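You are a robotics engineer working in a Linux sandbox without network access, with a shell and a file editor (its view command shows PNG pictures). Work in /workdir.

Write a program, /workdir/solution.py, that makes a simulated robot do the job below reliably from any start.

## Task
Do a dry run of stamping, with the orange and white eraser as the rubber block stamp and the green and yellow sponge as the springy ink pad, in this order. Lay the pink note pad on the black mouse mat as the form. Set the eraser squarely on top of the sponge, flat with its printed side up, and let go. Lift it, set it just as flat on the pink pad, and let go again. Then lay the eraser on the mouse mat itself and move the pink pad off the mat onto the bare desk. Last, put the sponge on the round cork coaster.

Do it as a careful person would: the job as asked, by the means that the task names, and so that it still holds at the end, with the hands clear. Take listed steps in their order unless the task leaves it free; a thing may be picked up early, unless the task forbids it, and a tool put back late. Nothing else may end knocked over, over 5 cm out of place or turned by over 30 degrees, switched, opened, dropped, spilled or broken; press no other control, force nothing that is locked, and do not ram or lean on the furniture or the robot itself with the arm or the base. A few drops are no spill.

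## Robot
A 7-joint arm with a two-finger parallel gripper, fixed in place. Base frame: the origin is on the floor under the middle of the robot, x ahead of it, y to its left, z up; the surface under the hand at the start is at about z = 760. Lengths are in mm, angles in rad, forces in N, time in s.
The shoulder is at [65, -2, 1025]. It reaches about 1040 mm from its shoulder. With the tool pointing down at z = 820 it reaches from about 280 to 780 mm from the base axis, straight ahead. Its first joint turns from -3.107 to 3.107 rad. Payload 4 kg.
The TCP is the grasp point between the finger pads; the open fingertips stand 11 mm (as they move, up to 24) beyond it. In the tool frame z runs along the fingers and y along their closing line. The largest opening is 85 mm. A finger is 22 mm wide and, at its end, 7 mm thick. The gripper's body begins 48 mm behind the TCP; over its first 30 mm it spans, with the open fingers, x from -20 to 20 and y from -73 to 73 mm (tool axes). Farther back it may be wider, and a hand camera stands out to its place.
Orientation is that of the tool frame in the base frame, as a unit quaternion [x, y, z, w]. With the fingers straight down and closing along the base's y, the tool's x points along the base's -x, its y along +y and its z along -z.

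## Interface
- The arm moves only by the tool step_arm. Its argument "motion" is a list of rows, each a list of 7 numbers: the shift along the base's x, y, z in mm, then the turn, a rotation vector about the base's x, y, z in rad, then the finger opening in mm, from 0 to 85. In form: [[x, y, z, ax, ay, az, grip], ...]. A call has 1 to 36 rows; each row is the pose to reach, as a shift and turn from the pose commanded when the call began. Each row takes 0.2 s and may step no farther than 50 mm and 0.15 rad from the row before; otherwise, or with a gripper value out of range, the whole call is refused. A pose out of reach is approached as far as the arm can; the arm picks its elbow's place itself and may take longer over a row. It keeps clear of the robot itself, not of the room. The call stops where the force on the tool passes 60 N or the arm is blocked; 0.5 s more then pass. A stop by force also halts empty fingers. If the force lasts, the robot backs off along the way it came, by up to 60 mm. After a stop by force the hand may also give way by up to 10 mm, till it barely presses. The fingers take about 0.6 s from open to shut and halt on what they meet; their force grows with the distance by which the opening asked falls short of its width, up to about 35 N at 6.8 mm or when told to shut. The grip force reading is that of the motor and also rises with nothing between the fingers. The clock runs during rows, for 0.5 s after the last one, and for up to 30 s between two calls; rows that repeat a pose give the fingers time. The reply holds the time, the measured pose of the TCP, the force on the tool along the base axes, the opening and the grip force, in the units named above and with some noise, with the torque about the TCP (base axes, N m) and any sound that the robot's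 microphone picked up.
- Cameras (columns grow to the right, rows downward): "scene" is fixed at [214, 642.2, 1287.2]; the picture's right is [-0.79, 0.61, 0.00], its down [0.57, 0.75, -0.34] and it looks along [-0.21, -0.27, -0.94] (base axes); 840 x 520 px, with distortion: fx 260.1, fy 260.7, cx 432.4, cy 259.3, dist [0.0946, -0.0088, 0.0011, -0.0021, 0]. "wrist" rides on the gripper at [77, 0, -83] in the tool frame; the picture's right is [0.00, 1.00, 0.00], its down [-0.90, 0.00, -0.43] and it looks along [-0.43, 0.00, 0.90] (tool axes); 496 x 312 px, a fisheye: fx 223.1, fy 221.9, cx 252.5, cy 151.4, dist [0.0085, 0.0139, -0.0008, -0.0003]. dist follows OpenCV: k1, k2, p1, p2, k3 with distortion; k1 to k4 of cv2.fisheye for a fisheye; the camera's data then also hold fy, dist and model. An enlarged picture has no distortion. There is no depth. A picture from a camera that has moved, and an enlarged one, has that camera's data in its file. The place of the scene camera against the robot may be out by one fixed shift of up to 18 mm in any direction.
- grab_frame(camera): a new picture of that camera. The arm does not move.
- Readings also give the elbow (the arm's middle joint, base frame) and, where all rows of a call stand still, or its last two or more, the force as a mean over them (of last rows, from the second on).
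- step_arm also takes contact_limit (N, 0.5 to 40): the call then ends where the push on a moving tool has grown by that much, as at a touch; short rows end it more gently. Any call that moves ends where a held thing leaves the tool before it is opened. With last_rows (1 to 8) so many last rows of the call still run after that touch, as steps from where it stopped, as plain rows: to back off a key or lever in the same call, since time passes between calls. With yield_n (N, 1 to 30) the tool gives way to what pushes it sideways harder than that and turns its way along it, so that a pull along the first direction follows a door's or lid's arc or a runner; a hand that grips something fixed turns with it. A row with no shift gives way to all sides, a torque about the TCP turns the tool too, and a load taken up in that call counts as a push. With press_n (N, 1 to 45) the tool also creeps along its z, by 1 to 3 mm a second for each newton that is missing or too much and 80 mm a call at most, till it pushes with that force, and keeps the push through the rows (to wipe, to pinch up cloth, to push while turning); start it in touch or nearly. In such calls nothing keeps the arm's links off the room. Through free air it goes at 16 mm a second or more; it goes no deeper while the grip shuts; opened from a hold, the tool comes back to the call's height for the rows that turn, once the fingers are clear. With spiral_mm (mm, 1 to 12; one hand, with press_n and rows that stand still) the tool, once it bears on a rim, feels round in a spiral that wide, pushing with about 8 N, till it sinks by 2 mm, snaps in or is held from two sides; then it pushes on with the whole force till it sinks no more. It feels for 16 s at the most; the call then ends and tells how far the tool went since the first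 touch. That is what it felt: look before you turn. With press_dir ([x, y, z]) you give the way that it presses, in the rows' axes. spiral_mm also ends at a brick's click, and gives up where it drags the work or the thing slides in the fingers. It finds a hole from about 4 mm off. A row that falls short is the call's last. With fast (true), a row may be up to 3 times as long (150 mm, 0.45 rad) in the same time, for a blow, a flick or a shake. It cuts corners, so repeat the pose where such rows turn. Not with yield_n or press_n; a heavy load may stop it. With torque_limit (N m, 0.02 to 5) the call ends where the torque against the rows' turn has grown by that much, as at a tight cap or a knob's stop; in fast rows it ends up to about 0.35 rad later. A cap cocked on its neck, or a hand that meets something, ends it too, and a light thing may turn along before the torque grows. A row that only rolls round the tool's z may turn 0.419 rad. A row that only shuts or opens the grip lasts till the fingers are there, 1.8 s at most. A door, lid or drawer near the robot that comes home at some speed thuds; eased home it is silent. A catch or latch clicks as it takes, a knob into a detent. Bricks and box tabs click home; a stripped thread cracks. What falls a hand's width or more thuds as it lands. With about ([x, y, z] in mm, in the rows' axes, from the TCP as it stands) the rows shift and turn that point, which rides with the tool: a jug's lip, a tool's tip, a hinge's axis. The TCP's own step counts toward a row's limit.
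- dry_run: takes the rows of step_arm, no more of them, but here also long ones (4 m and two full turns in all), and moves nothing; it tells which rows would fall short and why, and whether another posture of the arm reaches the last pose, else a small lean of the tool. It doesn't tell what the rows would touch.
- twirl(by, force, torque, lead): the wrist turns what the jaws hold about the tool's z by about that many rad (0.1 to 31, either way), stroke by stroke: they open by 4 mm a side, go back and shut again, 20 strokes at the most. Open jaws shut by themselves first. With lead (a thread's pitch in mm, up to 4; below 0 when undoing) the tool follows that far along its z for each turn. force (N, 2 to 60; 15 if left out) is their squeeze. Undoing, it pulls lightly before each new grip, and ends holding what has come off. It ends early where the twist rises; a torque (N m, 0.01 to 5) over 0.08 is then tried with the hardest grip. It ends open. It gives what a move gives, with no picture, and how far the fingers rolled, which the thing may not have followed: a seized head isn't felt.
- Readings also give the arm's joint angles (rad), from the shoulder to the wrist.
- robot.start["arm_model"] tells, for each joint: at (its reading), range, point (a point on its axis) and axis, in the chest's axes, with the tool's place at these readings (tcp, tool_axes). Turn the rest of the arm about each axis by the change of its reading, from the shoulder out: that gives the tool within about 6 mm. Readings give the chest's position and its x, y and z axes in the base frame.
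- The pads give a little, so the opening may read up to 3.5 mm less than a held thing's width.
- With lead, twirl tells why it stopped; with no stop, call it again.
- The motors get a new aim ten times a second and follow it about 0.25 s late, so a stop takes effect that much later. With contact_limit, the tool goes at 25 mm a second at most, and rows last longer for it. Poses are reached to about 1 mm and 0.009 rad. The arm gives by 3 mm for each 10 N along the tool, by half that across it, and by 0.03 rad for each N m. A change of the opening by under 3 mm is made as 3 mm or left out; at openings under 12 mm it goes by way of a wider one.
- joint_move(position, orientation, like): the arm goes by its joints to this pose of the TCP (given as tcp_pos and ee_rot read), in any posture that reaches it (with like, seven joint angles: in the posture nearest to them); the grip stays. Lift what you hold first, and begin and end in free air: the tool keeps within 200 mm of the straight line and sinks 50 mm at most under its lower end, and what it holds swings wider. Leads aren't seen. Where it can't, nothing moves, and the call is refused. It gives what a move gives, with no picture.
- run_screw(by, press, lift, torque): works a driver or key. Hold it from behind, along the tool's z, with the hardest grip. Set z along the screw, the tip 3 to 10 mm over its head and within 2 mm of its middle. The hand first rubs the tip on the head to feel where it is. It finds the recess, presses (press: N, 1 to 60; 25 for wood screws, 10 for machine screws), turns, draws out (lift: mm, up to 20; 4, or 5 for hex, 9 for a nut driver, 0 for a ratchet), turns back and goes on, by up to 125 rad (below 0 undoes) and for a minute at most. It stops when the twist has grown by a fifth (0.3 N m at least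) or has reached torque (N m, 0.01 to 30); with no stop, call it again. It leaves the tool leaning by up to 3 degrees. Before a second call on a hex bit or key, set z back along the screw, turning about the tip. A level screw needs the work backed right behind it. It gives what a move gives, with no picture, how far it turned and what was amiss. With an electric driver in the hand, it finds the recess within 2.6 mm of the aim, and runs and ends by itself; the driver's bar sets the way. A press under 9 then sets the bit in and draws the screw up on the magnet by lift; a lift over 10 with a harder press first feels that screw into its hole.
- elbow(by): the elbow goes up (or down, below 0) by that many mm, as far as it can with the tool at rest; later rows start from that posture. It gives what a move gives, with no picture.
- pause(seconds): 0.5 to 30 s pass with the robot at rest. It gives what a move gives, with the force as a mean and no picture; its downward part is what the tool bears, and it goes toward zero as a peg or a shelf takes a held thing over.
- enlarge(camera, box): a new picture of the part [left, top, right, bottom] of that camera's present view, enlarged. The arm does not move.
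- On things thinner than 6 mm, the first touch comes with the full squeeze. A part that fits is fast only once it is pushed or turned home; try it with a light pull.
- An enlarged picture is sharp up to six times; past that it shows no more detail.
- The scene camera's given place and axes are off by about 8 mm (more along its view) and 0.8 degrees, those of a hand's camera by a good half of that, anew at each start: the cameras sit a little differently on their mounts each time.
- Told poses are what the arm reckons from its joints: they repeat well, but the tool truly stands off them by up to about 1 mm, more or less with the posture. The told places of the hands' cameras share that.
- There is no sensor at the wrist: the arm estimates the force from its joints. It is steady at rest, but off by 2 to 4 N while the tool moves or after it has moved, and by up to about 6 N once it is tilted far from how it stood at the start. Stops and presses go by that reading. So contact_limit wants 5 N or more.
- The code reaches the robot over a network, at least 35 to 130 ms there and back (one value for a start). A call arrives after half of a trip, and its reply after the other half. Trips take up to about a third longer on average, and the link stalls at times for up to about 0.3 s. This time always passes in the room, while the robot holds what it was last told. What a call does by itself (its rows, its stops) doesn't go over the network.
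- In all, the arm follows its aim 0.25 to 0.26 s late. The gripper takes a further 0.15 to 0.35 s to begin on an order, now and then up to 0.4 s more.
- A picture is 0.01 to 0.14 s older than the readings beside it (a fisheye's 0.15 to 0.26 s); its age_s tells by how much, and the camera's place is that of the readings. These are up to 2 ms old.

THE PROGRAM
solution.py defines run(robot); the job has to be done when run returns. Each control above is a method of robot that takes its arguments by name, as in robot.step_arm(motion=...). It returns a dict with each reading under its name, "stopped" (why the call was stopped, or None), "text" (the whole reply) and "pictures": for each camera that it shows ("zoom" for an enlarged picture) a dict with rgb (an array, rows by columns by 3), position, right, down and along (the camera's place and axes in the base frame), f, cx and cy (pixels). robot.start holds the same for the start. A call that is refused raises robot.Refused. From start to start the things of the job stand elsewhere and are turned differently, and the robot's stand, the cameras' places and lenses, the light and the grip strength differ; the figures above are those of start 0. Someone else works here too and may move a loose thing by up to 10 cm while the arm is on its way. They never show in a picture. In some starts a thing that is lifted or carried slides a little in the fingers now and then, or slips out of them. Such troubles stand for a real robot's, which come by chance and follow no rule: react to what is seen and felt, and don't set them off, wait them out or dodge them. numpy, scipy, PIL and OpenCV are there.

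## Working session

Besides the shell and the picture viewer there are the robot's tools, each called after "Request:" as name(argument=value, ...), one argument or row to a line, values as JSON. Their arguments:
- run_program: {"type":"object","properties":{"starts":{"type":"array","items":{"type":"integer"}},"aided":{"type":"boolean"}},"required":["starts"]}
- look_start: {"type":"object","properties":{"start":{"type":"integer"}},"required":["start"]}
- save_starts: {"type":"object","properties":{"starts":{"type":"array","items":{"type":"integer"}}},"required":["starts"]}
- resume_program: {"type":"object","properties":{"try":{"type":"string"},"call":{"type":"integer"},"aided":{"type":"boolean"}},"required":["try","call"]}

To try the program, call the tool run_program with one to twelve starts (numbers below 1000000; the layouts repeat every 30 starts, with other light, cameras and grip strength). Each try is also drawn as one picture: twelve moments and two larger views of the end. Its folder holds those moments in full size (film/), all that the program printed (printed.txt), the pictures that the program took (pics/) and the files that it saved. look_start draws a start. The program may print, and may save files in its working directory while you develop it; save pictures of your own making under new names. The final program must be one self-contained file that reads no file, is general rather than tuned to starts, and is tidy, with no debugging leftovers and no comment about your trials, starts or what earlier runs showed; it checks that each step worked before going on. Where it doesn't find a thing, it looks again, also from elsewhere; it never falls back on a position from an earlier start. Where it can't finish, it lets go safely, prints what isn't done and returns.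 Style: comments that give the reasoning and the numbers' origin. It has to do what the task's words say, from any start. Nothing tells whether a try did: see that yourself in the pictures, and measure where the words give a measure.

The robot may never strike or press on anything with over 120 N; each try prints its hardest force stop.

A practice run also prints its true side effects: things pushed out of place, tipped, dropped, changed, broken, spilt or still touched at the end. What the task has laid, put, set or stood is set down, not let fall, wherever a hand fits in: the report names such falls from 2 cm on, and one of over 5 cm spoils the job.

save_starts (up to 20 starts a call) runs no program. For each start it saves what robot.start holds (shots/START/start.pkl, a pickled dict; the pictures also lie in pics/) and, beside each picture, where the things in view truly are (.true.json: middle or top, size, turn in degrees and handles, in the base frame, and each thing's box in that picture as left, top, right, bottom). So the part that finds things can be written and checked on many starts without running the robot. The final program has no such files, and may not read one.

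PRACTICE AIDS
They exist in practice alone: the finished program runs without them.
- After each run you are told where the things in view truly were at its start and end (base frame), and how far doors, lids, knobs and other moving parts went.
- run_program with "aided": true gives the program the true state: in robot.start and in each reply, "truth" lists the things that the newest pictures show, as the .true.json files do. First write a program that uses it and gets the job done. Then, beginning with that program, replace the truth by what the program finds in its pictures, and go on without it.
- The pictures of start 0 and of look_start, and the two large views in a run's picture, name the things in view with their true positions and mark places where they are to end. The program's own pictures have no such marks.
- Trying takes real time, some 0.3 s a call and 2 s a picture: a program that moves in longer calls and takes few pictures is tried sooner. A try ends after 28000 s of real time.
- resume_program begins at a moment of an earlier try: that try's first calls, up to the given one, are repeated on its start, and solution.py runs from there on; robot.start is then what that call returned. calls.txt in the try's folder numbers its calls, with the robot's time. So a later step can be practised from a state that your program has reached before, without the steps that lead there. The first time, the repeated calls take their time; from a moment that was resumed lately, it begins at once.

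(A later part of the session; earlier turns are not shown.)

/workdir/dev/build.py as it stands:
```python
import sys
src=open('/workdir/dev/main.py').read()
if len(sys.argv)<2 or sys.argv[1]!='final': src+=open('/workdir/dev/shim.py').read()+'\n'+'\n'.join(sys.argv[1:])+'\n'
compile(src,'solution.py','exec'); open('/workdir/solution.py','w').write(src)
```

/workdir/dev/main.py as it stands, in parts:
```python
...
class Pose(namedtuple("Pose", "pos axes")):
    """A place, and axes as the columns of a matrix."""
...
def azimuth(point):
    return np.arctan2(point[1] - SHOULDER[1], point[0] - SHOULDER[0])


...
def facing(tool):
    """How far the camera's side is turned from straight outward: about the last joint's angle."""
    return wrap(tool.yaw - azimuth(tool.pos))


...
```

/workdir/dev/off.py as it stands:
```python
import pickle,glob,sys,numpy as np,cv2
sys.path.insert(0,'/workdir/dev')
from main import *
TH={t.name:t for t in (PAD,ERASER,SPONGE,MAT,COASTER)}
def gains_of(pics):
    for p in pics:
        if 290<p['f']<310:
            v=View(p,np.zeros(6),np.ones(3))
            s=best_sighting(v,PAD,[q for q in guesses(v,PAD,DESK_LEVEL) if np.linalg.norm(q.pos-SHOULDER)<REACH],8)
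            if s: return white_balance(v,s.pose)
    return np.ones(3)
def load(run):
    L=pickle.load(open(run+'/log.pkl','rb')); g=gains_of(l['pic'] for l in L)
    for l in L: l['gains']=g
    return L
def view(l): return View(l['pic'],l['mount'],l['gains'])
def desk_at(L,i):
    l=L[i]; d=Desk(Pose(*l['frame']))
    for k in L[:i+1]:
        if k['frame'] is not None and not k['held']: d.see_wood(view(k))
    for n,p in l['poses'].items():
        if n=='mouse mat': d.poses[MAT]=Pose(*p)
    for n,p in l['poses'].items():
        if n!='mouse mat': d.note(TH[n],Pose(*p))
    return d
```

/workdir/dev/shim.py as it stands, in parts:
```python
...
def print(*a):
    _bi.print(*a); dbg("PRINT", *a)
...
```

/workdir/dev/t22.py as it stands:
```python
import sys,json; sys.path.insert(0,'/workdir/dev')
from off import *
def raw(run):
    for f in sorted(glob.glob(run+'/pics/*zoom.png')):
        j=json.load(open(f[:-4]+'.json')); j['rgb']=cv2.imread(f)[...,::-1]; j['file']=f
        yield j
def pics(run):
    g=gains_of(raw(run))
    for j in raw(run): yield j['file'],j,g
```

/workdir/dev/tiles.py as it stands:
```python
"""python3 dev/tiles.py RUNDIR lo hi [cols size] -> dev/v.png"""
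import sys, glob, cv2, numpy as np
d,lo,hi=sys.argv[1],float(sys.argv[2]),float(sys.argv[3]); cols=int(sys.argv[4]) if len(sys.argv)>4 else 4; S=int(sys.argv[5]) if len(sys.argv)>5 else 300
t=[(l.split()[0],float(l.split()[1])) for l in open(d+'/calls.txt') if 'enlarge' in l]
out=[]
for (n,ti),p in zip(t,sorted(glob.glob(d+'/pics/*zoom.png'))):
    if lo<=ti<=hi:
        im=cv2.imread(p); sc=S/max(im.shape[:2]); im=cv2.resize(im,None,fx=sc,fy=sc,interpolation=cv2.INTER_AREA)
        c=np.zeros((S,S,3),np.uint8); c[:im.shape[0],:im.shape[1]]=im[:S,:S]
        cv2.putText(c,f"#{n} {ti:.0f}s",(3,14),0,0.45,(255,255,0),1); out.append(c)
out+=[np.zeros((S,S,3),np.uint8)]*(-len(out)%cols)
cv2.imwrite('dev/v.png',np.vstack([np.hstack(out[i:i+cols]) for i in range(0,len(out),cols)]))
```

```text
truly, at the end (base frame, mm): sticky notes middle [385.0, 244.0, 765.0], turned -45.0 degrees; mouse mat middle [646.0, 162.0, 761.0], turned -46.0 degrees; eraser middle [282.0, 323.0, 766.0], turned -158.0 degrees; sponge middle [735.0, 170.0, 779.0]; plywood desk top [636.0, 354.0, 760.0], turned -45.0 degrees; coaster middle [216.0, 716.0, 763.0], turned -136.0 degrees; right key middle [411.0, 310.0, 785.0], slid to -0.0 (shut 0.0, open 4.0); number pad zero key middle [435.0, 286.0, 785.0], slid to -0.0 (shut 0.0, open 4.0); down key middle [397.0, 323.0, 785.0], slid to -0.0 (shut 0.0, open 4.0); left key middle [384.0, 336.0, 785.0], slid to -0.0 (shut 0.0, open 4.0); number pad dot key middle [455.0, 266.0, 785.0], slid to -0.0 (shut 0.0, open 4.0); number pad one key middle [441.0, 306.0, 786.0], slid to -0.0 (shut 0.0, open 4.0); up key middle [411.0, 336.0, 786.0], slid to -0.0 (shut 0.0, open 4.0); number pad two key middle [455.0, 293.0, 786.0], slid to -0.0 (shut 0.0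, open 4.0); second ctrl key middle [365.0, 355.0, 785.0], slid to -0.0 (shut 0.0, open 4.0); number pad three key middle [469.0, 280.0, 786.0], slid to -0.0 (shut 0.0, open 4.0)
truly, parts that move: right mouse button slides from 0 (shut) to 1 (open) mm: -0 at the start, -0 to -0 on the way, -0 at the end; left mouse button slides from 0 (shut) to 1 (open) mm: -0 at the start, -0 to -0 on the way, -0 at the end; number pad enter key slides from 0 (shut) to 4 (open) mm: -0 at the start, -0 to -0 on the way, -0 at the end; number pad dot key slides from 0 (shut) to 4 (open) mm: -0 at the start, -0 to -0 on the way, -0 at the end; number pad three key slides from 0 (shut) to 4 (open) mm: -0 at the start, -0 to -0 on the way, -0 at the end; number pad zero key slides from 0 (shut) to 4 (open) mm: -0 at the start, -0 to -0 on the way, -0 at the end; number pad plus key slides from 0 (shut) to 4 (open) mm: -0 at the start, -0 to -0 on the way, -0 at the end; number pad two key slides from 0 (shut) to 4 (open) mm: -0 at the start, -0 to -0 on the way, -0 at the end
Mishap: the arm fell short of its aim
Mishap: the arm fell short of its aim
Mishap: the arm fell short of its aim
Mishap: the arm fell short of its aim
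Mishap: the arm fell short of its aim
Mishap: the arm fell short of its aim
Mishap: the arm fell short of its aim
Mishap: the arm fell short of its aim
Stopped: gave up after 8 attempts
Not done: note pad onto mouse mat, eraser onto sponge, eraser onto note pad, eraser onto mouse mat, note pad onto bare desk, sponge onto coaster

start 156: the program ran to its end; ended at 303 s after 162 calls; force stops 0; side effects: none; picture: runs/027_start156/film.png
truly, at the start (base frame, mm): sticky notes middle [350.0, 421.0, 765.0], turned -45.0 degrees; mouse mat middle [611.0, 339.0, 761.0], turned -46.0 degrees; eraser middle [80.0, 656.0, 766.0], turned -53.0 degrees; sponge middle [700.0, 347.0, 779.0]; plywood desk top [601.0, 531.0, 760.0], turned -45.0 degrees; coaster middle [95.0, 781.0, 763.0], turned -45.0 degrees; second alt key middle [279.0, 581.0, 785.0], slid to -0.0 (shut 0.0, open 4.0); fn key middle [296.0, 565.0, 785.0], slid to -0.0 (shut 0.0, open 4.0); menu key middle [313.0, 548.0, 785.0], slid to -0.0 (shut 0.0, open 4.0); second ctrl key middle [330.0, 531.0, 785.0], slid to -0.0 (shut 0.0, open 4.0); space key middle [228.0, 631.0, 785.0], slid to -0.0 (shut 0.0, open 4.0); left key middle [348.0, 513.0, 785.0], slid to -0.0 (shut 0.0, open 4.0); dot key middle [294.0, 593.0, 786.0], slid to -0.0 (shut 0.0, open 4.0); slash key middle [307.0, 580.0, 786.0], slid to -0.0 (shut 0.0, open 4.0); comma key middle [280.0, 607.0, 786.0], slid to -0.0 (shut 0.0, open 4.0); m key middle [266.0, 620.0, 786.0], slid to -0.0 (shut 0.0, open 4.0)
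truly, at the end (base frame, mm): sticky notes middle [283.0, 488.0, 765.0], turned -44.0 degrees; mouse mat middle [611.0, 339.0, 761.0], turned -46.0 degrees; eraser middle [638.0, 305.0, 769.0], turned -43.0 degrees; sponge middle [94.0, 783.0, 782.0]; plywood desk top [601.0, 531.0, 760.0], turned -45.0 degrees; coaster middle [95.0, 781.0, 763.0], turned -45.0 degrees; right mouse button middle [565.0, 380.0, 789.0], slid to -0.0 (shut 0.0, open 1.0); scroll wheel middle [554.0, 390.0, 786.0], turned to -0.0 degrees (shut 0.0, open 360.0); computer mouse middle [533.0, 364.0, 783.0], turned -45.0 degrees; left mouse button middle [542.0, 400.0, 789.0], slid to -0.0 (shut 0.0, open 1.0); forward thumb button middle [517.0, 394.0, 784.0], slid to -0.0 (shut 0.0, open 1.0); number pad enter key middle [440.0, 436.0, 786.0], slid to -0.0 (shut 0.0, open 4.0); number pad plus key middle [467.0, 464.0, 788.0], slid to -0.0 (shut 0.0, open 4.0); number pad minus key middle [487.0, 484.0, 790.0], slid to -0.0 (shut 0.0, open 4.0); computer glass door middle [834.0, 296.0, 996.0], turned to 0.0 degrees (shut 0.0, open 48.0); lock key middle [504.0, 501.0, 791.0], slid to -0.0 (shut 0.0, open 4.0)
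truly, parts that move: second alt key slides from 0 (shut) to 4 (open) mm: -0 at the start, -0 to -0 on the way, -0 at the end; fn key slides from 0 (shut) to 4 (open) mm: -0 at the start, -0 to -0 on the way, -0 at the end; menu key slides from 0 (shut) to 4 (open) mm: -0 at the start, -0 to -0 on the way, -0 at the end; second ctrl key slides from 0 (shut) to 4 (open) mm: -0 at the start, -0 to -0 on the way, -0 at the end; space key slides from 0 (shut) to 4 (open) mm: -0 at the start, -0 to -0 on the way, -0 at the end; left key slides from 0 (shut) to 4 (open) mm: -0 at the start, -0 to -0 on the way, -0 at the end; dot key slides from 0 (shut) to 4 (open) mm: -0 at the start, -0 to -0 on the way, -0 at the end; slash key slides from 0 (shut) to 4 (open) mm: -0 at the start, -0 to -0 on the way, -0 at the end
Mishap: the eraser does not lie as it should on the sponge
Mishap: something is in the way above the eraser
Done.

start 157: the program ran to its end; ended at 254 s after 130 calls; force stops 0; side effects: none; picture: runs/027_start157/film.png
truly, at the start (base frame, mm): sticky notes middle [279.0, 421.0, 765.0], turned -45.0 degrees; mouse mat middle [540.0, 339.0, 761.0], turned -46.0 degrees; eraser middle [41.0, 655.0, 766.0], turned -130.0 degrees; sponge middle [629.0, 346.0, 779.0]; plywood desk top [530.0, 530.0, 760.0], turned -45.0 degrees; coaster middle [60.0, 839.0, 763.0], turned 64.0 degrees; number pad enter key middle [369.0, 436.0, 786.0], slid to -0.0 (shut 0.0, open 4.0); number pad dot key middle [349.0, 443.0, 785.0], slid to -0.0 (shut 0.0, open 4.0); computer mouse middle [462.0, 364.0, 783.0], turned -45.0 degrees; number pad three key middle [363.0, 456.0, 786.0], slid to -0.0 (shut 0.0, open 4.0); number pad zero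 key middle [329.0, 463.0, 785.0], slid to -0.0 (shut 0.0, open 4.0); left mouse button middle [471.0, 400.0, 789.0], slid to -0.0 (shut 0.0, open 1.0); number pad two key middle [349.0, 470.0, 786.0], slid to -0.0 (shut 0.0, open 4.0); number pad plus key middle [396.0, 463.0, 788.0], slid to -0.0 (shut 0.0, open 4.0); number pad six key middle [376.0, 470.0, 787.0], slid to -0.0 (shut 0.0, open 4.0); right mouse button middle [494.0, 380.0, 789.0], slid to -0.0 (shut 0.0, open 1.0)
truly, at the end (base frame, mm): sticky notes middle [285.0, 421.0, 765.0], turned -44.0 degrees; mouse mat middle [540.0, 339.0, 761.0], turned -46.0 degrees; eraser middle [566.0, 307.0, 769.0], turned 136.0 degrees; sponge middle [68.0, 842.0, 782.0]; plywood desk top [530.0, 530.0, 760.0], turned -45.0 degrees; coaster middle [60.0, 839.0, 763.0], turned 64.0 degrees; right mouse button middle [494.0, 380.0, 789.0], slid to -0.0 (shut 0.0, open 1.0); scroll wheel middle [483.0, 390.0, 786.0], turned to -0.0 degrees (shut 0.0, open 360.0); computer mouse middle [462.0, 364.0, 783.0], turned -45.0 degrees; left mouse button middle [471.0, 400.0, 789.0], slid to -0.0 (shut 0.0, open 1.0); back thumb button middle [436.0, 382.0, 784.0], slid to -0.0 (shut 0.0, open 1.0); forward thumb button middle [446.0, 394.0, 784.0], slid to -0.0 (shut 0.0, open 1.0); number pad plus key middle [396.0, 463.0, 788.0], slid to -0.0 (shut 0.0, open 4.0); number pad enter key middle [369.0, 436.0, 786.0], slid to -0.0 (shut 0.0, open 4.0); number pad minus key middle [416.0, 484.0, 790.0], slid to -0.0 (shut 0.0, open 4.0); computer glass door middle [764.0, 295.0, 996.0], turned to 0.0 degrees (shut 0.0, open 48.0)
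truly, parts that move: number pad enter key slides from 0 (shut) to 4 (open) mm: -0 at the start, -0 to -0 on the way, -0 at the end; number pad dot key slides from 0 (shut) to 4 (open) mm: -0 at the start, -0 to -0 on the way, -0 at the end; number pad three key slides from 0 (shut) to 4 (open) mm: -0 at the start, -0 to -0 on the way, -0 at the end; number pad zero key slides from 0 (shut) to 4 (open) mm: -0 at the start, -0 to -0 on the way, -0 at the end; left mouse button slides from 0 (shut) to 1 (open) mm: -0 at the start, -0 to -0 on the way, -0 at the end; number pad two key slides from 0 (shut) to 4 (open) mm: -0 at the start, -0 to -0 on the way, -0 at the end; number pad plus key slides from 0 (shut) to 4 (open) mm: -0 at the start, -0 to -0 on the way, -0 at the end; number pad six key slides from 0 (shut) to 4 (open) mm: -0 at the start, -0 to -0 on the way, -0 at the end
Done.

start 158: the program ran to its end; ended at 249 s after 130 calls; force stops 0; side effects: none; picture: runs/027_start158/film.png
truly, at the start (base frame, mm): sticky notes middle [350.0, 350.0, 765.0], turned -45.0 degrees; mouse mat middle [611.0, 268.0, 761.0], turned -46.0 degrees; eraser middle [178.0, 513.0, 766.0], turned 48.0 degrees; sponge middle [700.0, 276.0, 779.0]; plywood desk top [601.0, 460.0, 760.0], turned -45.0 degrees; coaster middle [127.0, 762.0, 763.0], turned -53.0 degrees; number pad dot key middle [420.0, 372.0, 785.0], slid to -0.0 (shut 0.0, open 4.0); number pad enter key middle [440.0, 366.0, 786.0], slid to -0.0 (shut 0.0, open 4.0); number pad zero key middle [399.0, 392.0, 785.0], slid to -0.0 (shut 0.0, open 4.0); number pad three key middle [433.0, 386.0, 786.0], slid to -0.0 (shut 0.0, open 4.0); number pad two key middle [420.0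, 399.0, 786.0], slid to -0.0 (shut 0.0, open 4.0); back thumb button middle [506.0, 311.0, 784.0], slid to -0.0 (shut 0.0, open 1.0); number pad one key middle [406.0, 412.0, 786.0], slid to -0.0 (shut 0.0, open 4.0); number pad six key middle [446.0, 399.0, 787.0], slid to -0.0 (shut 0.0, open 4.0); right key middle [376.0, 416.0, 785.0], slid to -0.0 (shut 0.0, open 4.0); number pad plus key middle [467.0, 393.0, 788.0], slid to -0.0 (shut 0.0, open 4.0)
truly, at the end (base frame, mm): sticky notes middle [353.0, 347.0, 765.0], turned -44.0 degrees; mouse mat middle [611.0, 268.0, 761.0], turned -46.0 degrees; eraser middle [632.0, 236.0, 769.0], turned -44.0 degrees; sponge middle [132.0, 764.0, 782.0]; plywood desk top [601.0, 460.0, 760.0], turned -45.0 degrees; coaster middle [127.0, 762.0, 763.0], turned -53.0 degrees; right mouse button middle [565.0, 309.0, 789.0], slid to -0.0 (shut 0.0, open 1.0); scroll wheel middle [553.0, 319.0, 786.0], turned to -0.0 degrees (shut 0.0, open 360.0); computer mouse middle [533.0, 294.0, 783.0], turned -45.0 degrees; left mouse button middle [542.0, 329.0, 789.0], slid to -0.0 (shut 0.0, open 1.0); back thumb button middle [506.0, 311.0, 784.0], slid to -0.0 (shut 0.0, open 1.0); forward thumb button middle [517.0, 323.0, 784.0], slid to -0.0 (shut 0.0, open 1.0); number pad enter key middle [440.0, 366.0, 786.0], slid to -0.0 (shut 0.0, open 4.0); number pad plus key middle [467.0, 393.0, 788.0], slid to -0.0 (shut 0.0, open 4.0); number pad minus key middle [487.0, 413.0, 790.0], slid to -0.0 (shut 0.0, open 4.0); lock key middle [504.0, 430.0, 791.0], slid to -0.0 (shut 0.0, open 4.0)
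truly, parts that move: number pad dot key slides from 0 (shut) to 4 (open) mm: -0 at the start, -0 to -0 on the way, -0 at the end; number pad enter key slides from 0 (shut) to 4 (open) mm: -0 at the start, -0 to -0 on the way, -0 at the end; number pad zero key slides from 0 (shut) to 4 (open) mm: -0 at the start, -0 to -0 on the way, -0 at the end; number pad three key slides from 0 (shut) to 4 (open) mm: -0 at the start, -0 to -0 on the way, -0 at the end; number pad two key slides from 0 (shut) to 4 (open) mm: -0 at the start, -0 to -0 on the way, -0 at the end; back thumb button slides from 0 (shut) to 1 (open) mm: -0 at the start, -0 to -0 on the way, -0 at the end; number pad one key slides from 0 (shut) to 4 (open) mm: -0 at the start, -0 to -0 on the way, -0 at the end; number pad six key slides from 0 (shut) to 4 (open) mm: -0 at the start, -0 to -0 on the way, -0 at the end
Done.

start 159: the program ran to its end; ended at 269 s after 138 calls; force stops 0; side effects: none; picture: runs/027_start159/film.png
truly, at the start (base frame, mm): sticky notes middle [291.0, 320.0, 765.0], turned -50.0 degrees; mouse mat middle [575.0, 233.0, 761.0], turned -46.0 degrees; eraser middle [207.0, 404.0, 766.0], turned 140.0 degrees; sponge middle [665.0, 241.0, 779.0]; plywood desk top [566.0, 424.0, 760.0], turned -45.0 degrees; coaster middle [60.0, 675.0, 763.0], turned -45.0 degrees; second ctrl key middle [294.0, 425.0, 785.0], slid to -0.0 (shut 0.0, open 4.0); menu key middle [277.0, 442.0, 785.0], slid to -0.0 (shut 0.0, open 4.0); left key middle [313.0, 407.0, 785.0], slid to -0.0 (shut 0.0, open 4.0); second shift key middle [297.0, 449.0, 786.0], slid to -0.0 (shut 0.0, open 4.0); down key middle [327.0, 394.0, 785.0], slid to -0.0 (shut 0.0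, open 4.0); fn key middle [260.0, 459.0, 785.0], slid to -0.0 (shut 0.0, open 4.0); up key middle [340.0, 407.0, 786.0], slid to -0.0 (shut 0.0, open 4.0); slash key middle [272.0, 474.0, 786.0], slid to -0.0 (shut 0.0, open 4.0); enter key middle [314.0, 459.0, 787.0], slid to -0.0 (shut 0.0, open 4.0); right key middle [340.0, 380.0, 785.0], slid to -0.0 (shut 0.0, open 4.0)
truly, at the end (base frame, mm): sticky notes middle [321.0, 316.0, 765.0], turned -44.0 degrees; mouse mat middle [576.0, 233.0, 761.0], turned -46.0 degrees; eraser middle [588.0, 216.0, 769.0], turned -44.0 degrees; sponge middle [59.0, 677.0, 782.0]; plywood desk top [566.0, 424.0, 760.0], turned -45.0 degrees; coaster middle [60.0, 675.0, 763.0], turned -45.0 degrees; right mouse button middle [529.0, 274.0, 789.0], slid to -0.0 (shut 0.0, open 1.0); scroll wheel middle [518.0, 284.0, 786.0], turned to -0.0 degrees (shut 0.0, open 360.0); computer mouse middle [498.0, 258.0, 783.0], turned -45.0 degrees; left mouse button middle [507.0, 294.0, 789.0], slid to -0.0 (shut 0.0, open 1.0); number pad plus key middle [431.0, 358.0, 788.0], slid to -0.0 (shut 0.0, open 4.0); number pad enter key middle [405.0, 330.0, 786.0], slid to -0.0 (shut 0.0, open 4.0); number pad minus key middle [451.0, 378.0, 790.0], slid to -0.0 (shut 0.0, open 4.0); lock key middle [468.0, 395.0, 791.0], slid to -0.0 (shut 0.0, open 4.0); number pad six key middle [411.0, 364.0, 787.0], slid to -0.0 (shut 0.0, open 4.0); number pad three key middle [398.0, 350.0, 786.0], slid to -0.0 (shut 0.0, open 4.0)
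truly, parts that move: second ctrl key slides from 0 (shut) to 4 (open) mm: -0 at the start, -0 to -0 on the way, -0 at the end; menu key slides from 0 (shut) to 4 (open) mm: -0 at the start, -0 to -0 on the way, -0 at the end; left key slides from 0 (shut) to 4 (open) mm: -0 at the start, -0 to -0 on the way, -0 at the end; second shift key slides from 0 (shut) to 4 (open) mm: -0 at the start, -0 to -0 on the way, -0 at the end; down key slides from 0 (shut) to 4 (open) mm: -0 at the start, -0 to -0 on the way, -0 at the end; fn key slides from 0 (shut) to 4 (open) mm: -0 at the start, -0 to -0 on the way, -0 at the end; up key slides from 0 (shut) to 4 (open) mm: -0 at the start, -0 to -0 on the way, -0 at the end; slash key slides from 0 (shut) to 4 (open) mm: -0 at the start, -0 to -0 on the way, -0 at the end
Mishap: the eraser is no longer where it was
Done.

start 160: the program ran to its end; ended at 262 s after 136 calls; force stops 0; side effects: none; picture: runs/027_start160/film.png
truly, at the start (base frame, mm): sticky notes middle [385.0, 386.0, 765.0], turned -45.0 degrees; mouse mat middle [646.0, 304.0, 761.0], turned -46.0 degrees; eraser middle [222.0, 529.0, 766.0], turned -57.0 degrees; sponge middle [735.0, 311.0, 779.0]; plywood desk top [636.0, 495.0, 760.0], turned -45.0 degrees; coaster middle [210.0, 834.0, 763.0], turned 49.0 degrees; alt key middle [212.0, 646.0, 785.0], slid to -0.0 (shut 0.0, open 4.0); sys key middle [195.0, 663.0, 785.0], slid to -0.0 (shut 0.0, open 4.0); ctrl key middle [178.0, 679.0, 785.0], slid to -0.0 (shut 0.0, open 4.0); space key middle [263.0, 596.0, 785.0], slid to -0.0 (shut 0.0, open 4.0); x key middle [234.0, 651.0, 786.0], slid to -0.0 (shut 0.0, open 4.0); z key middle [220.0, 665.0, 786.0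], slid to -0.0 (shut 0.0, open 4.0); c key middle [247.0, 638.0, 786.0], slid to -0.0 (shut 0.0, open 4.0); v key middle [261.0, 625.0, 786.0], slid to -0.0 (shut 0.0, open 4.0); shift key middle [198.0, 686.0, 786.0], slid to -0.0 (shut 0.0, open 4.0); b key middle [275.0, 611.0, 786.0], slid to -0.0 (shut 0.0, open 4.0)
truly, at the end (base frame, mm): sticky notes middle [392.0, 380.0, 765.0], turned -45.0 degrees; mouse mat middle [646.0, 304.0, 761.0], turned -46.0 degrees; eraser middle [669.0, 273.0, 769.0], turned -46.0 degrees; sponge middle [213.0, 837.0, 782.0]; plywood desk top [636.0, 495.0, 760.0], turned -45.0 degrees; coaster middle [210.0, 834.0, 763.0], turned 49.0 degrees; right mouse button middle [600.0, 345.0, 789.0], slid to -0.0 (shut 0.0, open 1.0); scroll wheel middle [589.0, 355.0, 786.0], turned to -0.0 degrees (shut 0.0, open 360.0); computer mouse middle [568.0, 329.0, 783.0], turned -45.0 degrees; left mouse button middle [577.0, 364.0, 789.0], slid to -0.0 (shut 0.0, open 1.0); forward thumb button middle [552.0, 359.0, 784.0], slid to -0.0 (shut 0.0, open 1.0); number pad plus key middle [502.0, 428.0, 788.0], slid to -0.0 (shut 0.0, open 4.0); number pad enter key middle [475.0, 401.0, 786.0], slid to -0.0 (shut 0.0, open 4.0); number pad minus key middle [522.0, 449.0, 790.0], slid to -0.0 (shut 0.0, open 4.0); lock key middle [539.0, 466.0, 791.0], slid to -0.0 (shut 0.0, open 4.0); monitor power button middle [741.0, 482.0, 945.0], slid to -0.0 (shut 0.0, open 2.0)
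truly, parts that move: alt key slides from 0 (shut) to 4 (open) mm: -0 at the start, -0 to -0 on the way, -0 at the end; sys key slides from 0 (shut) to 4 (open) mm: -0 at the start, -0 to -0 on the way, -0 at the end; ctrl key slides from 0 (shut) to 4 (open) mm: -0 at the start, -0 to -0 on the way, -0 at the end; space key slides from 0 (shut) to 4 (open) mm: -0 at the start, -0 to -0 on the way, -0 at the end; x key slides from 0 (shut) to 4 (open) mm: -0 at the start, -0 to -0 on the way, -0 at the end; z key slides from 0 (shut) to 4 (open) mm: -0 at the start, -0 to -0 on the way, -0 at the end; c key slides from 0 (shut) to 4 (open) mm: -0 at the start, -0 to -0 on the way, -0 at the end; v key slides from 0 (shut) to 4 (open) mm: -0 at the start, -0 to -0 on the way, -0 at the end
Mishap: the note pad is no longer where it was
Done.

start 161: the program ran to its end; ended at 255 s after 130 calls; force stops 0; side effects: none; picture: runs/027_start161/film.png
truly, at the start (base frame, mm): sticky notes middle [287.0, 393.0, 765.0], turned -42.0 degrees; mouse mat middle [575.0, 304.0, 761.0], turned -46.0 degrees; eraser middle [184.0, 511.0, 766.0], turned -54.0 degrees; sponge middle [665.0, 311.0, 779.0]; plywood desk top [565.0, 495.0, 760.0], turned -45.0 degrees; coaster middle [97.0, 808.0, 763.0], turned 158.0 degrees; alt key middle [141.0, 646.0, 785.0], slid to -0.0 (shut 0.0, open 4.0); sys key middle [124.0, 663.0, 785.0], slid to -0.0 (shut 0.0, open 4.0); space key middle [192.0, 596.0, 785.0], slid to -0.0 (shut 0.0, open 4.0); ctrl key middle [107.0, 679.0, 785.0], slid to -0.0 (shut 0.0, open 4.0); c key middle [177.0, 638.0, 786.0], slid to -0.0 (shut 0.0, open 4.0); x key middle [163.0, 651.0, 786.0], slid to -0.0 (shut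 0.0, open 4.0); v key middle [190.0, 625.0, 786.0], slid to -0.0 (shut 0.0, open 4.0); z key middle [149.0, 665.0, 786.0], slid to -0.0 (shut 0.0, open 4.0); b key middle [204.0, 611.0, 786.0], slid to -0.0 (shut 0.0, open 4.0); shift key middle [127.0, 686.0, 786.0], slid to -0.0 (shut 0.0, open 4.0)
truly, at the end (base frame, mm): sticky notes middle [320.0, 384.0, 765.0], turned -45.0 degrees; mouse mat middle [576.0, 304.0, 761.0], turned -46.0 degrees; eraser middle [600.0, 273.0, 769.0], turned -44.0 degrees; sponge middle [104.0, 810.0, 782.0]; plywood desk top [565.0, 495.0, 760.0], turned -45.0 degrees; coaster middle [97.0, 807.0, 763.0], turned 158.0 degrees; right mouse button middle [529.0, 345.0, 789.0], slid to -0.0 (shut 0.0, open 1.0); scroll wheel middle [518.0, 355.0, 786.0], turned to -0.0 degrees (shut 0.0, open 360.0); computer mouse middle [498.0, 329.0, 783.0], turned -45.0 degrees; left mouse button middle [507.0, 364.0, 789.0], slid to -0.0 (shut 0.0, open 1.0); forward thumb button middle [481.0, 359.0, 784.0], slid to -0.0 (shut 0.0, open 1.0); number pad plus key middle [431.0, 428.0, 788.0], slid to -0.0 (shut 0.0, open 4.0); number pad enter key middle [405.0, 401.0, 786.0], slid to -0.0 (shut 0.0, open 4.0); number pad minus key middle [451.0, 449.0, 790.0], slid to -0.0 (shut 0.0, open 4.0); lock key middle [468.0, 466.0, 791.0], slid to -0.0 (shut 0.0, open 4.0); monitor power button middle [671.0, 482.0, 945.0], slid to -0.0 (shut 0.0, open 2.0)
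truly, parts that move: alt key slides from 0 (shut) to 4 (open) mm: -0 at the start, -0 to -0 on the way, -0 at the end; sys key slides from 0 (shut) to 4 (open) mm: -0 at the start, -0 to -0 on the way, -0 at the end; space key slides from 0 (shut) to 4 (open) mm: -0 at the start, -0 to -0 on the way, -0 at the end; ctrl key slides from 0 (shut) to 4 (open) mm: -0 at the start, -0 to -0 on the way, -0 at the end; c key slides from 0 (shut) to 4 (open) mm: -0 at the start, -0 to -0 on the way, -0 at the end; x key slides from 0 (shut) to 4 (open) mm: -0 at the start, -0 to -0 on the way, -0 at the end; v key slides from 0 (shut) to 4 (open) mm: -0 at the start, -0 to -0 on the way, -0 at the end; z key slides from 0 (shut) to 4 (open) mm: -0 at the start, -0 to -0 on the way, -0 at the end
Done.

start 162: the program ran to its end; ended at 255 s after 131 calls; force stops 0; side effects: none; picture: runs/027_start162/film.png
truly, at the start (base frame, mm): sticky notes middle [279.0, 350.0, 765.0], turned -45.0 degrees; mouse mat middle [540.0, 268.0, 761.0], turned -46.0 degrees; eraser middle [71.0, 547.0, 766.0], turned 107.0 degrees; sponge middle [629.0, 276.0, 779.0]; plywood desk top [530.0, 460.0, 760.0], turned -45.0 degrees; coaster middle [24.0, 711.0, 763.0], turned -45.0 degrees; space key middle [157.0, 561.0, 785.0], slid to -0.0 (shut 0.0, open 4.0); second alt key middle [208.0, 511.0, 785.0], slid to -0.0 (shut 0.0, open 4.0); b key middle [169.0, 576.0, 786.0], slid to -0.0 (shut 0.0, open 4.0); n key middle [182.0, 562.0, 786.0], slid to -0.0 (shut 0.0, open 4.0); alt key middle [106.0, 611.0, 785.0], slid to -0.0 (shut 0.0, open 4.0); v key middle [155.0, 589.0, 786.0], slid to -0.0 (shut 0.0, open 4.0); m key middle [196.0, 549.0,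 786.0], slid to -0.0 (shut 0.0, open 4.0); c key middle [141.0, 602.0, 786.0], slid to -0.0 (shut 0.0, open 4.0); comma key middle [209.0, 536.0, 786.0], slid to -0.0 (shut 0.0, open 4.0); fn key middle [225.0, 494.0, 785.0], slid to -0.0 (shut 0.0, open 4.0)
truly, at the end (base frame, mm): sticky notes middle [283.0, 350.0, 765.0], turned -45.0 degrees; mouse mat middle [540.0, 268.0, 761.0], turned -46.0 degrees; eraser middle [564.0, 237.0, 769.0], turned -45.0 degrees; sponge middle [25.0, 713.0, 782.0]; plywood desk top [530.0, 460.0, 760.0], turned -45.0 degrees; coaster middle [24.0, 711.0, 763.0], turned -45.0 degrees; right mouse button middle [494.0, 309.0, 789.0], slid to -0.0 (shut 0.0, open 1.0); scroll wheel middle [483.0, 319.0, 786.0], turned to -0.0 degrees (shut 0.0, open 360.0); computer mouse middle [462.0, 294.0, 783.0], turned -45.0 degrees; left mouse button middle [471.0, 329.0, 789.0], slid to -0.0 (shut 0.0, open 1.0); back thumb button middle [436.0, 311.0, 784.0], slid to -0.0 (shut 0.0, open 1.0); forward thumb button middle [446.0, 323.0, 784.0], slid to -0.0 (shut 0.0, open 1.0); number pad plus key middle [396.0, 393.0, 788.0], slid to -0.0 (shut 0.0, open 4.0); number pad enter key middle [369.0, 366.0, 786.0], slid to -0.0 (shut 0.0, open 4.0); number pad minus key middle [416.0, 413.0, 790.0], slid to -0.0 (shut 0.0, open 4.0); lock key middle [433.0, 430.0, 791.0], slid to -0.0 (shut 0.0, open 4.0)
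truly, parts that move: space key slides from 0 (shut) to 4 (open) mm: -0 at the start, -0 to -0 on the way, -0 at the end; second alt key slides from 0 (shut) to 4 (open) mm: -0 at the start, -0 to -0 on the way, -0 at the end; b key slides from 0 (shut) to 4 (open) mm: -0 at the start, -0 to -0 on the way, -0 at the end; n key slides from 0 (shut) to 4 (open) mm: -0 at the start, -0 to -0 on the way, -0 at the end; alt key slides from 0 (shut) to 4 (open) mm: -0 at the start, -0 to -0 on the way, -0 at the end; v key slides from 0 (shut) to 4 (open) mm: -0 at the start, -0 to -0 on the way, -0 at the end; m key slides from 0 (shut) to 4 (open) mm: -0 at the start, -0 to -0 on the way, -0 at the end; c key slides from 0 (shut) to 4 (open) mm: -0 at the start, -0 to -0 on the way, -0 at the end
Done.

start 163: the program ran to its end; ended at 255 s after 133 calls; force stops 0; side effects: none; picture: runs/027_start163/film.png
truly, at the start (base frame, mm): sticky notes middle [350.0, 350.0, 765.0], turned -45.0 degrees; mouse mat middle [611.0, 268.0, 761.0], turned -46.0 degrees; eraser middle [189.0, 487.0, 766.0], turned 158.0 degrees; sponge middle [700.0, 276.0, 779.0]; plywood desk top [601.0, 460.0, 760.0], turned -45.0 degrees; coaster middle [242.0, 856.0, 763.0], turned -35.0 degrees; computer mouse middle [533.0, 294.0, 783.0], turned -45.0 degrees; right mouse button middle [565.0, 309.0, 789.0], slid to -0.0 (shut 0.0, open 1.0); left mouse button middle [542.0, 329.0, 789.0], slid to -0.0 (shut 0.0, open 1.0); number pad enter key middle [440.0, 366.0, 786.0], slid to -0.0 (shut 0.0, open 4.0); number pad dot key middle [420.0, 372.0, 785.0], slid to -0.0 (shut 0.0, open 4.0); number pad three key middle [433.0, 386.0, 786.0], slid to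 -0.0 (shut 0.0, open 4.0); number pad plus key middle [467.0, 393.0, 788.0], slid to -0.0 (shut 0.0, open 4.0); number pad zero key middle [399.0, 392.0, 785.0], slid to -0.0 (shut 0.0, open 4.0); number pad six key middle [446.0, 399.0, 787.0], slid to -0.0 (shut 0.0, open 4.0); number pad two key middle [420.0, 399.0, 786.0], slid to -0.0 (shut 0.0, open 4.0)
truly, at the end (base frame, mm): sticky notes middle [354.0, 343.0, 765.0], turned -45.0 degrees; mouse mat middle [611.0, 268.0, 761.0], turned -46.0 degrees; eraser middle [631.0, 236.0, 769.0], turned 135.0 degrees; sponge middle [240.0, 857.0, 782.0]; plywood desk top [601.0, 460.0, 760.0], turned -45.0 degrees; coaster middle [242.0, 856.0, 763.0], turned -35.0 degrees; right mouse button middle [565.0, 309.0, 789.0], slid to -0.0 (shut 0.0, open 1.0); computer mouse middle [533.0, 294.0, 783.0], turned -45.0 degrees; scroll wheel middle [553.0, 319.0, 786.0], turned to -0.0 degrees (shut 0.0, open 360.0); left mouse button middle [542.0, 329.0, 789.0], slid to -0.0 (shut 0.0, open 1.0); forward thumb button middle [517.0, 323.0, 784.0], slid to -0.0 (shut 0.0, open 1.0); number pad enter key middle [440.0, 366.0, 786.0], slid to -0.0 (shut 0.0, open 4.0); number pad plus key middle [467.0, 393.0, 788.0], slid to -0.0 (shut 0.0, open 4.0); number pad minus key middle [487.0, 413.0, 790.0], slid to -0.0 (shut 0.0, open 4.0); lock key middle [504.0, 430.0, 791.0], slid to -0.0 (shut 0.0, open 4.0); number pad three key middle [433.0, 386.0, 786.0], slid to -0.0 (shut 0.0, open 4.0)
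truly, parts that move: right mouse button slides from 0 (shut) to 1 (open) mm: -0 at the start, -0 to -0 on the way, -0 at the end; left mouse button slides from 0 (shut) to 1 (open) mm: -0 at the start, -0 to -0 on the way, -0 at the end; number pad enter key slides from 0 (shut) to 4 (open) mm: -0 at the start, -0 to -0 on the way, -0 at the end; number pad dot key slides from 0 (shut) to 4 (open) mm: -0 at the start, -0 to -0 on the way, -0 at the end; number pad three key slides from 0 (shut) to 4 (open) mm: -0 at the start, -0 to -0 on the way, -0 at the end; number pad plus key slides from 0 (shut) to 4 (open) mm: -0 at the start, -0 to -0 on the way, -0 at the end; number pad zero key slides from 0 (shut) to 4 (open) mm: -0 at the start, -0 to -0 on the way, -0 at the end; number pad six key slides from 0 (shut) to 4 (open) mm: -0 at the start, -0 to -0 on the way, -0 at the end
Done.
```

```bash
cd /workdir; head -30 runs/027_start155/calls.txt | tr '\n' ';'; cat > /tmp/a.py <<'EOF'
import sys; sys.path.insert(0,'/workdir/dev')
from t22 import *
for f,j,g in list(pics('runs/027_start155'))[:12]:
    print(f[-12:-9],round(j['f']),np.round(j['position']),'down',np.round(j['down'],2),'along',np.round(j['along'],2))
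EOF
python3 /tmp/a.py;  python3 dev/tiles.py runs/027_start155 0 40 6 220
```

```text
1 7.8 s step_arm;2 12.0 s step_arm;3 12.9 s elbow;4 19.2 s step_arm;5 19.3 s enlarge;6 20.3 s elbow;7 22.8 s step_arm;8 22.9 s enlarge;9 24.3 s elbow;10 26.4 s step_arm;11 28.0 s step_arm;12 29.2 s elbow;13 31.4 s step_arm;14 31.5 s enlarge;15 32.6 s elbow;16 34.3 s step_arm;17 34.4 s enlarge;18 35.4 s elbow;19 37.6 s step_arm;20 39.3 s step_arm;21 40.6 s elbow;22 42.8 s step_arm;23 42.9 s enlarge;24 43.9 s elbow;25 46.0 s step_arm;26 46.1 s enlarge;27 47.4 s elbow;28 49.2 s step_arm;29 49.4 s enlarge;30 50.7 s elbow;008 116 [ 435.   -3. 1128.] down [-1.    0.06  0.01] along [-0.01 -0.   -1.  ]
011 300 [ 359.  223. 1127.] down [-0.8 -0.6 -0. ] along [-0.  0. -1.]
019 116 [ 397.  162. 1128.] down [-0.9  -0.43  0.  ] along [-0. -0. -1.]
022 300 [ 362.  220. 1128.] down [-0.81 -0.59 -0.  ] along [ 0.  0. -1.]
030 116 [ 396.  162. 1128.] down [-0.9  -0.43 -0.  ] along [ 0.  0. -1.]
033 116 [ 292.  293. 1128.] down [-0.62 -0.79 -0.  ] along [-0.  0. -1.]
037 300 [ 359.  222. 1127.] down [-0.8 -0.6 -0. ] along [ 0.01 -0.   -1.  ]
044 116 [ 396.  162. 1128.] down [-0.9  -0.43 -0.01] along [ 0.01 -0.01 -1.  ]
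048 300 [ 360.  223. 1128.] down [-0.8 -0.6  0. ] along [-0.    0.01 -1.  ]
055 116 [ 397.  161. 1128.] down [-0.9  -0.43 -0.  ] along [-0.  0. -1.]
059 300 [ 360.  223. 1128.] down [-0.8  -0.59  0.  ] along [-0.  0. -1.]
066 116 [ 396.  162. 1128.] down [-0.9  -0.43 -0.  ] along [ 0.01 -0.   -1.  ]
```

View /workdir/dev/v.png

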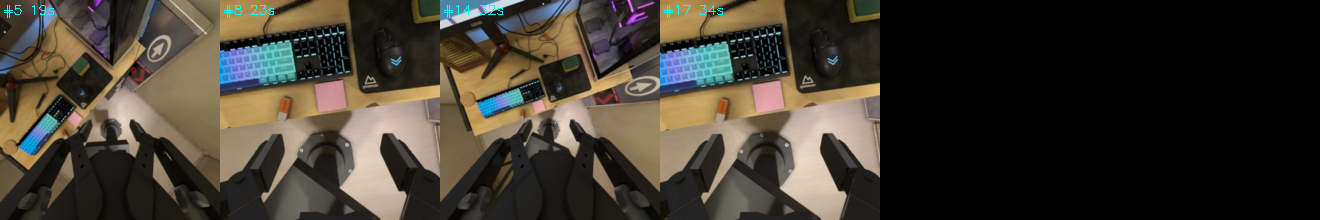

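```bash
cd /workdir; python3 dev/build.py 'ATTEMPTS=2
_sa=_Robot.step_arm
def _sa2(s,**k):
    r=_sa(s,**k); dbg("      q",np.round(r["joint angles"],2).tolist(),r["tcp_pos"],"yaw",round(Pose(0,Rotation.from_quat(r["ee_rot"]).as_matrix()).yaw,2),"|",r["text"][-200:].replace("\n"," ") if "short" in r["text"] else ""); return r
_Robot.step_arm=_sa2
_r2=run
def run(robot):
    dbg(robot.start["joint angles"],robot.start["tcp_pos"],robot.start["ee_rot"],[j["range"] for j in robot.start["arm_model"]["joints"]] if "joints" in robot.start["arm_model"] else robot.start["arm_model"]); _r2(robot)'
cat > /tmp/a.py <<'EOF'
import pickle,numpy as np,sys
sys.path.insert(0,'/workdir/dev')
from main import *
for s in range(30):
    st=pickle.load(open(f'/workdir/shots/{s}/start.pkl','rb')); t=Pose(np.array(st['tcp_pos']),Rotation.from_quat(st['ee_rot']).as_matrix()); q=st['joint angles']
    print(s,t.pos.round(),'az %.2f facing %.2f roll %.2f'%(azimuth(t.pos),facing(t),q[4]+q[6]),np.round(q,1))
EOF
python3 /tmp/a.py
```

```text
0 [192. 483. 975.] az 1.30 facing 1.84 roll 1.85 [ 1.3  0.5 -0.1  1.4  0.   1.2  1.8]
1 [  56.  457. 1017.] az 1.58 facing 1.56 roll 1.57 [ 1.6  0.4 -0.   1.5  0.   1.3  1.6]
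2 [454. 117. 997.] az 0.29 facing 2.86 roll 2.86 [-0.3  0.4 -0.9  1.7  0.3  1.2  2.5]
3 [ 190.  420. 1001.] az 1.27 facing 1.87 roll 1.88 [ 1.2  0.4 -0.1  1.6  0.   1.2  1.9]
4 [383. 191. 987.] az 0.53 facing 2.61 roll 2.60 [ 0.   0.3 -0.6  1.8  0.2  1.1  2.4]
5 [ 452.  302. 1049.] az 0.66 facing 2.49 roll 2.50 [ 0.6  0.5 -0.2  1.3  0.1  1.4  2.4]
6 [ 202.  413. 1023.] az 1.24 facing 1.90 roll 1.90 [ 1.2  0.3 -0.1  1.5  0.   1.3  1.9]
7 [ 371.  271. 1076.] az 0.72 facing 2.43 roll 2.43 [ 0.6  0.3 -0.2  1.5  0.   1.4  2.4]
8 [ 440.  318. 1048.] az 0.70 facing 2.45 roll 2.45 [ 0.7  0.5 -0.   1.3  0.   1.4  2.4]
9 [ 543.  -10. 1014.] az -0.02 facing -3.12 roll 3.25 [-0.6  0.6 -0.9  1.4  0.5  1.4  2.8]
10 [ 198.  446. 1025.] az 1.27 facing 1.87 roll 1.88 [ 1.2  0.4 -0.1  1.4  0.   1.3  1.8]
11 [ 540.   59. 1002.] az 0.12 facing 3.02 roll 3.11 [-0.4  0.6 -0.9  1.4  0.5  1.4  2.6]
12 [ 350.  298. 1042.] az 0.80 facing 2.34 roll 2.35 [ 0.8  0.3 -0.   1.6  0.   1.3  2.3]
13 [ 540.   52. 1012.] az 0.11 facing 3.04 roll 3.12 [-0.4  0.6 -0.9  1.4  0.5  1.4  2.6]
14 [ 461.  287. 1046.] az 0.62 facing 2.52 roll 2.54 [ 0.5  0.5 -0.2  1.3  0.1  1.4  2.5]
15 [ 448.  102. 1069.] az 0.26 facing 2.88 roll 2.88 [-0.5  0.4 -1.2  1.5  0.4  1.5  2.5]
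16 [ -14.  460. 1051.] az 1.73 facing 1.41 roll 1.42 [ 1.7  0.4 -0.1  1.4  0.   1.4  1.4]
17 [ 415.   85. 1081.] az 0.23 facing 2.91 roll 2.87 [-0.7  0.4 -1.4  1.6  0.4  1.5  2.5]
18 [510. 186. 992.] az 0.39 facing 2.75 roll 2.81 [-0.   0.6 -0.7  1.4  0.4  1.3  2.5]
19 [305. 344. 983.] az 0.95 facing 2.19 roll 2.19 [ 0.9  0.3 -0.   1.7  0.   1.1  2.2]
20 [ 464.  124. 1014.] az 0.30 facing 2.84 roll 2.86 [-0.3  0.4 -0.9  1.6  0.4  1.3  2.5]
21 [242. 426. 978.] az 1.17 facing 1.98 roll 1.98 [ 1.2  0.4  0.   1.5 -0.   1.2  2. ]
22 [ 416.  194. 1020.] az 0.50 facing 2.64 roll 2.64 [-0.   0.3 -0.7  1.6  0.2  1.3  2.4]
23 [  60.  456. 1061.] az 1.57 facing 1.57 roll 1.58 [ 1.6  0.4  0.   1.4 -0.   1.4  1.6]
24 [ 87. 470. 999.] az 1.51 facing 1.63 roll 1.63 [ 1.5  0.4 -0.   1.5  0.   1.2  1.6]
25 [  4. 482. 987.] az 1.69 facing 1.46 roll 1.46 [ 1.7  0.5 -0.   1.4  0.   1.2  1.4]
26 [ 312.  288. 1005.] az 0.85 facing 2.29 roll 2.29 [ 0.8  0.2 -0.1  1.7  0.   1.2  2.3]
27 [441. 221. 971.] az 0.53 facing 2.62 roll 2.63 [ 0.2  0.4 -0.5  1.6  0.2  1.2  2.4]
28 [ 270.  372. 1014.] az 1.06 facing 2.09 roll 2.09 [ 1.1  0.3 -0.   1.6  0.   1.2  2.1]
29 [ -12.  460. 1026.] az 1.73 facing 1.42 roll 1.42 [ 1.7  0.4 -0.1  1.4  0.   1.3  1.4]
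```

Request:
run_program(
  starts=[155],
  aided=true,
)

```text
start 155: the program ran to its end; ended at 38 s after 19 calls; force stops 0; side effects: none; picture: runs/028_start155/film.png
truly, at the start (base frame, mm): sticky notes middle [385.0, 244.0, 765.0], turned -45.0 degrees; mouse mat middle [646.0, 162.0, 761.0], turned -46.0 degrees; eraser middle [282.0, 323.0, 766.0], turned -158.0 degrees; sponge middle [735.0, 170.0, 779.0]; plywood desk top [636.0, 354.0, 760.0], turned -45.0 degrees; coaster middle [216.0, 716.0, 763.0], turned -136.0 degrees; computer mouse middle [568.0, 188.0, 783.0], turned -45.0 degrees; right mouse button middle [600.0, 203.0, 789.0], slid to -0.0 (shut 0.0, open 1.0); left mouse button middle [577.0, 223.0, 789.0], slid to -0.0 (shut 0.0, open 1.0); number pad enter key middle [475.0, 260.0, 786.0], slid to -0.0 (shut 0.0, open 4.0); number pad dot key middle [455.0, 266.0, 785.0], slid to -0.0 (shut 0.0, open 4.0); number pad three key middle [469.0, 280.0, 786.0], slid to -0.0 (shut 0.0, open 4.0); number pad zero key middle [435.0, 286.0, 785.0], slid to -0.0 (shut 0.0, open 4.0); number pad plus key middle [502.0, 287.0, 788.0], slid to -0.0 (shut 0.0, open 4.0); number pad two key middle [455.0, 293.0, 786.0], slid to -0.0 (shut 0.0, open 4.0); number pad six key middle [482.0, 293.0, 787.0], slid to -0.0 (shut 0.0, open 4.0)
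truly, at the end (base frame, mm): sticky notes middle [385.0, 244.0, 765.0], turned -45.0 degrees; mouse mat middle [646.0, 162.0, 761.0], turned -46.0 degrees; eraser middle [282.0, 323.0, 766.0], turned -158.0 degrees; sponge middle [735.0, 170.0, 779.0]; plywood desk top [636.0, 354.0, 760.0], turned -45.0 degrees; coaster middle [216.0, 716.0, 763.0], turned -136.0 degrees; right key middle [411.0, 310.0, 785.0], slid to -0.0 (shut 0.0, open 4.0); number pad zero key middle [435.0, 286.0, 785.0], slid to -0.0 (shut 0.0, open 4.0); down key middle [397.0, 323.0, 785.0], slid to -0.0 (shut 0.0, open 4.0); number pad dot key middle [455.0, 266.0, 785.0], slid to -0.0 (shut 0.0, open 4.0); left key middle [384.0, 336.0, 785.0], slid to -0.0 (shut 0.0, open 4.0); number pad one key middle [441.0, 306.0, 786.0], slid to -0.0 (shut 0.0, open 4.0); number pad two key middle [455.0, 293.0, 786.0], slid to -0.0 (shut 0.0, open 4.0); up key middle [411.0, 336.0, 786.0], slid to -0.0 (shut 0.0, open 4.0); second ctrl key middle [365.0, 355.0, 785.0], slid to -0.0 (shut 0.0, open 4.0); number pad three key middle [469.0, 280.0, 786.0], slid to -0.0 (shut 0.0, open 4.0)
truly, parts that move: right mouse button slides from 0 (shut) to 1 (open) mm: -0 at the start, -0 to -0 on the way, -0 at the end; left mouse button slides from 0 (shut) to 1 (open) mm: -0 at the start, -0 to -0 on the way, -0 at the end; number pad enter key slides from 0 (shut) to 4 (open) mm: -0 at the start, -0 to -0 on the way, -0 at the end; number pad dot key slides from 0 (shut) to 4 (open) mm: -0 at the start, -0 to -0 on the way, -0 at the end; number pad three key slides from 0 (shut) to 4 (open) mm: -0 at the start, -0 to -0 on the way, -0 at the end; number pad zero key slides from 0 (shut) to 4 (open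) mm: -0 at the start, -0 to -0 on the way, -0 at the end; number pad plus key slides from 0 (shut) to 4 (open) mm: -0 at the start, -0 to -0 on the way, -0 at the end; number pad two key slides from 0 (shut) to 4 (open) mm: -0 at the start, -0 to -0 on the way, -0 at the end
Mishap: the arm fell short of its aim
Mishap: the arm fell short of its aim
Stopped: gave up after 2 attempts
Not done: note pad onto mouse mat, eraser onto sponge, eraser onto note pad, eraser onto mouse mat, note pad onto bare desk, sponge onto coaster
```

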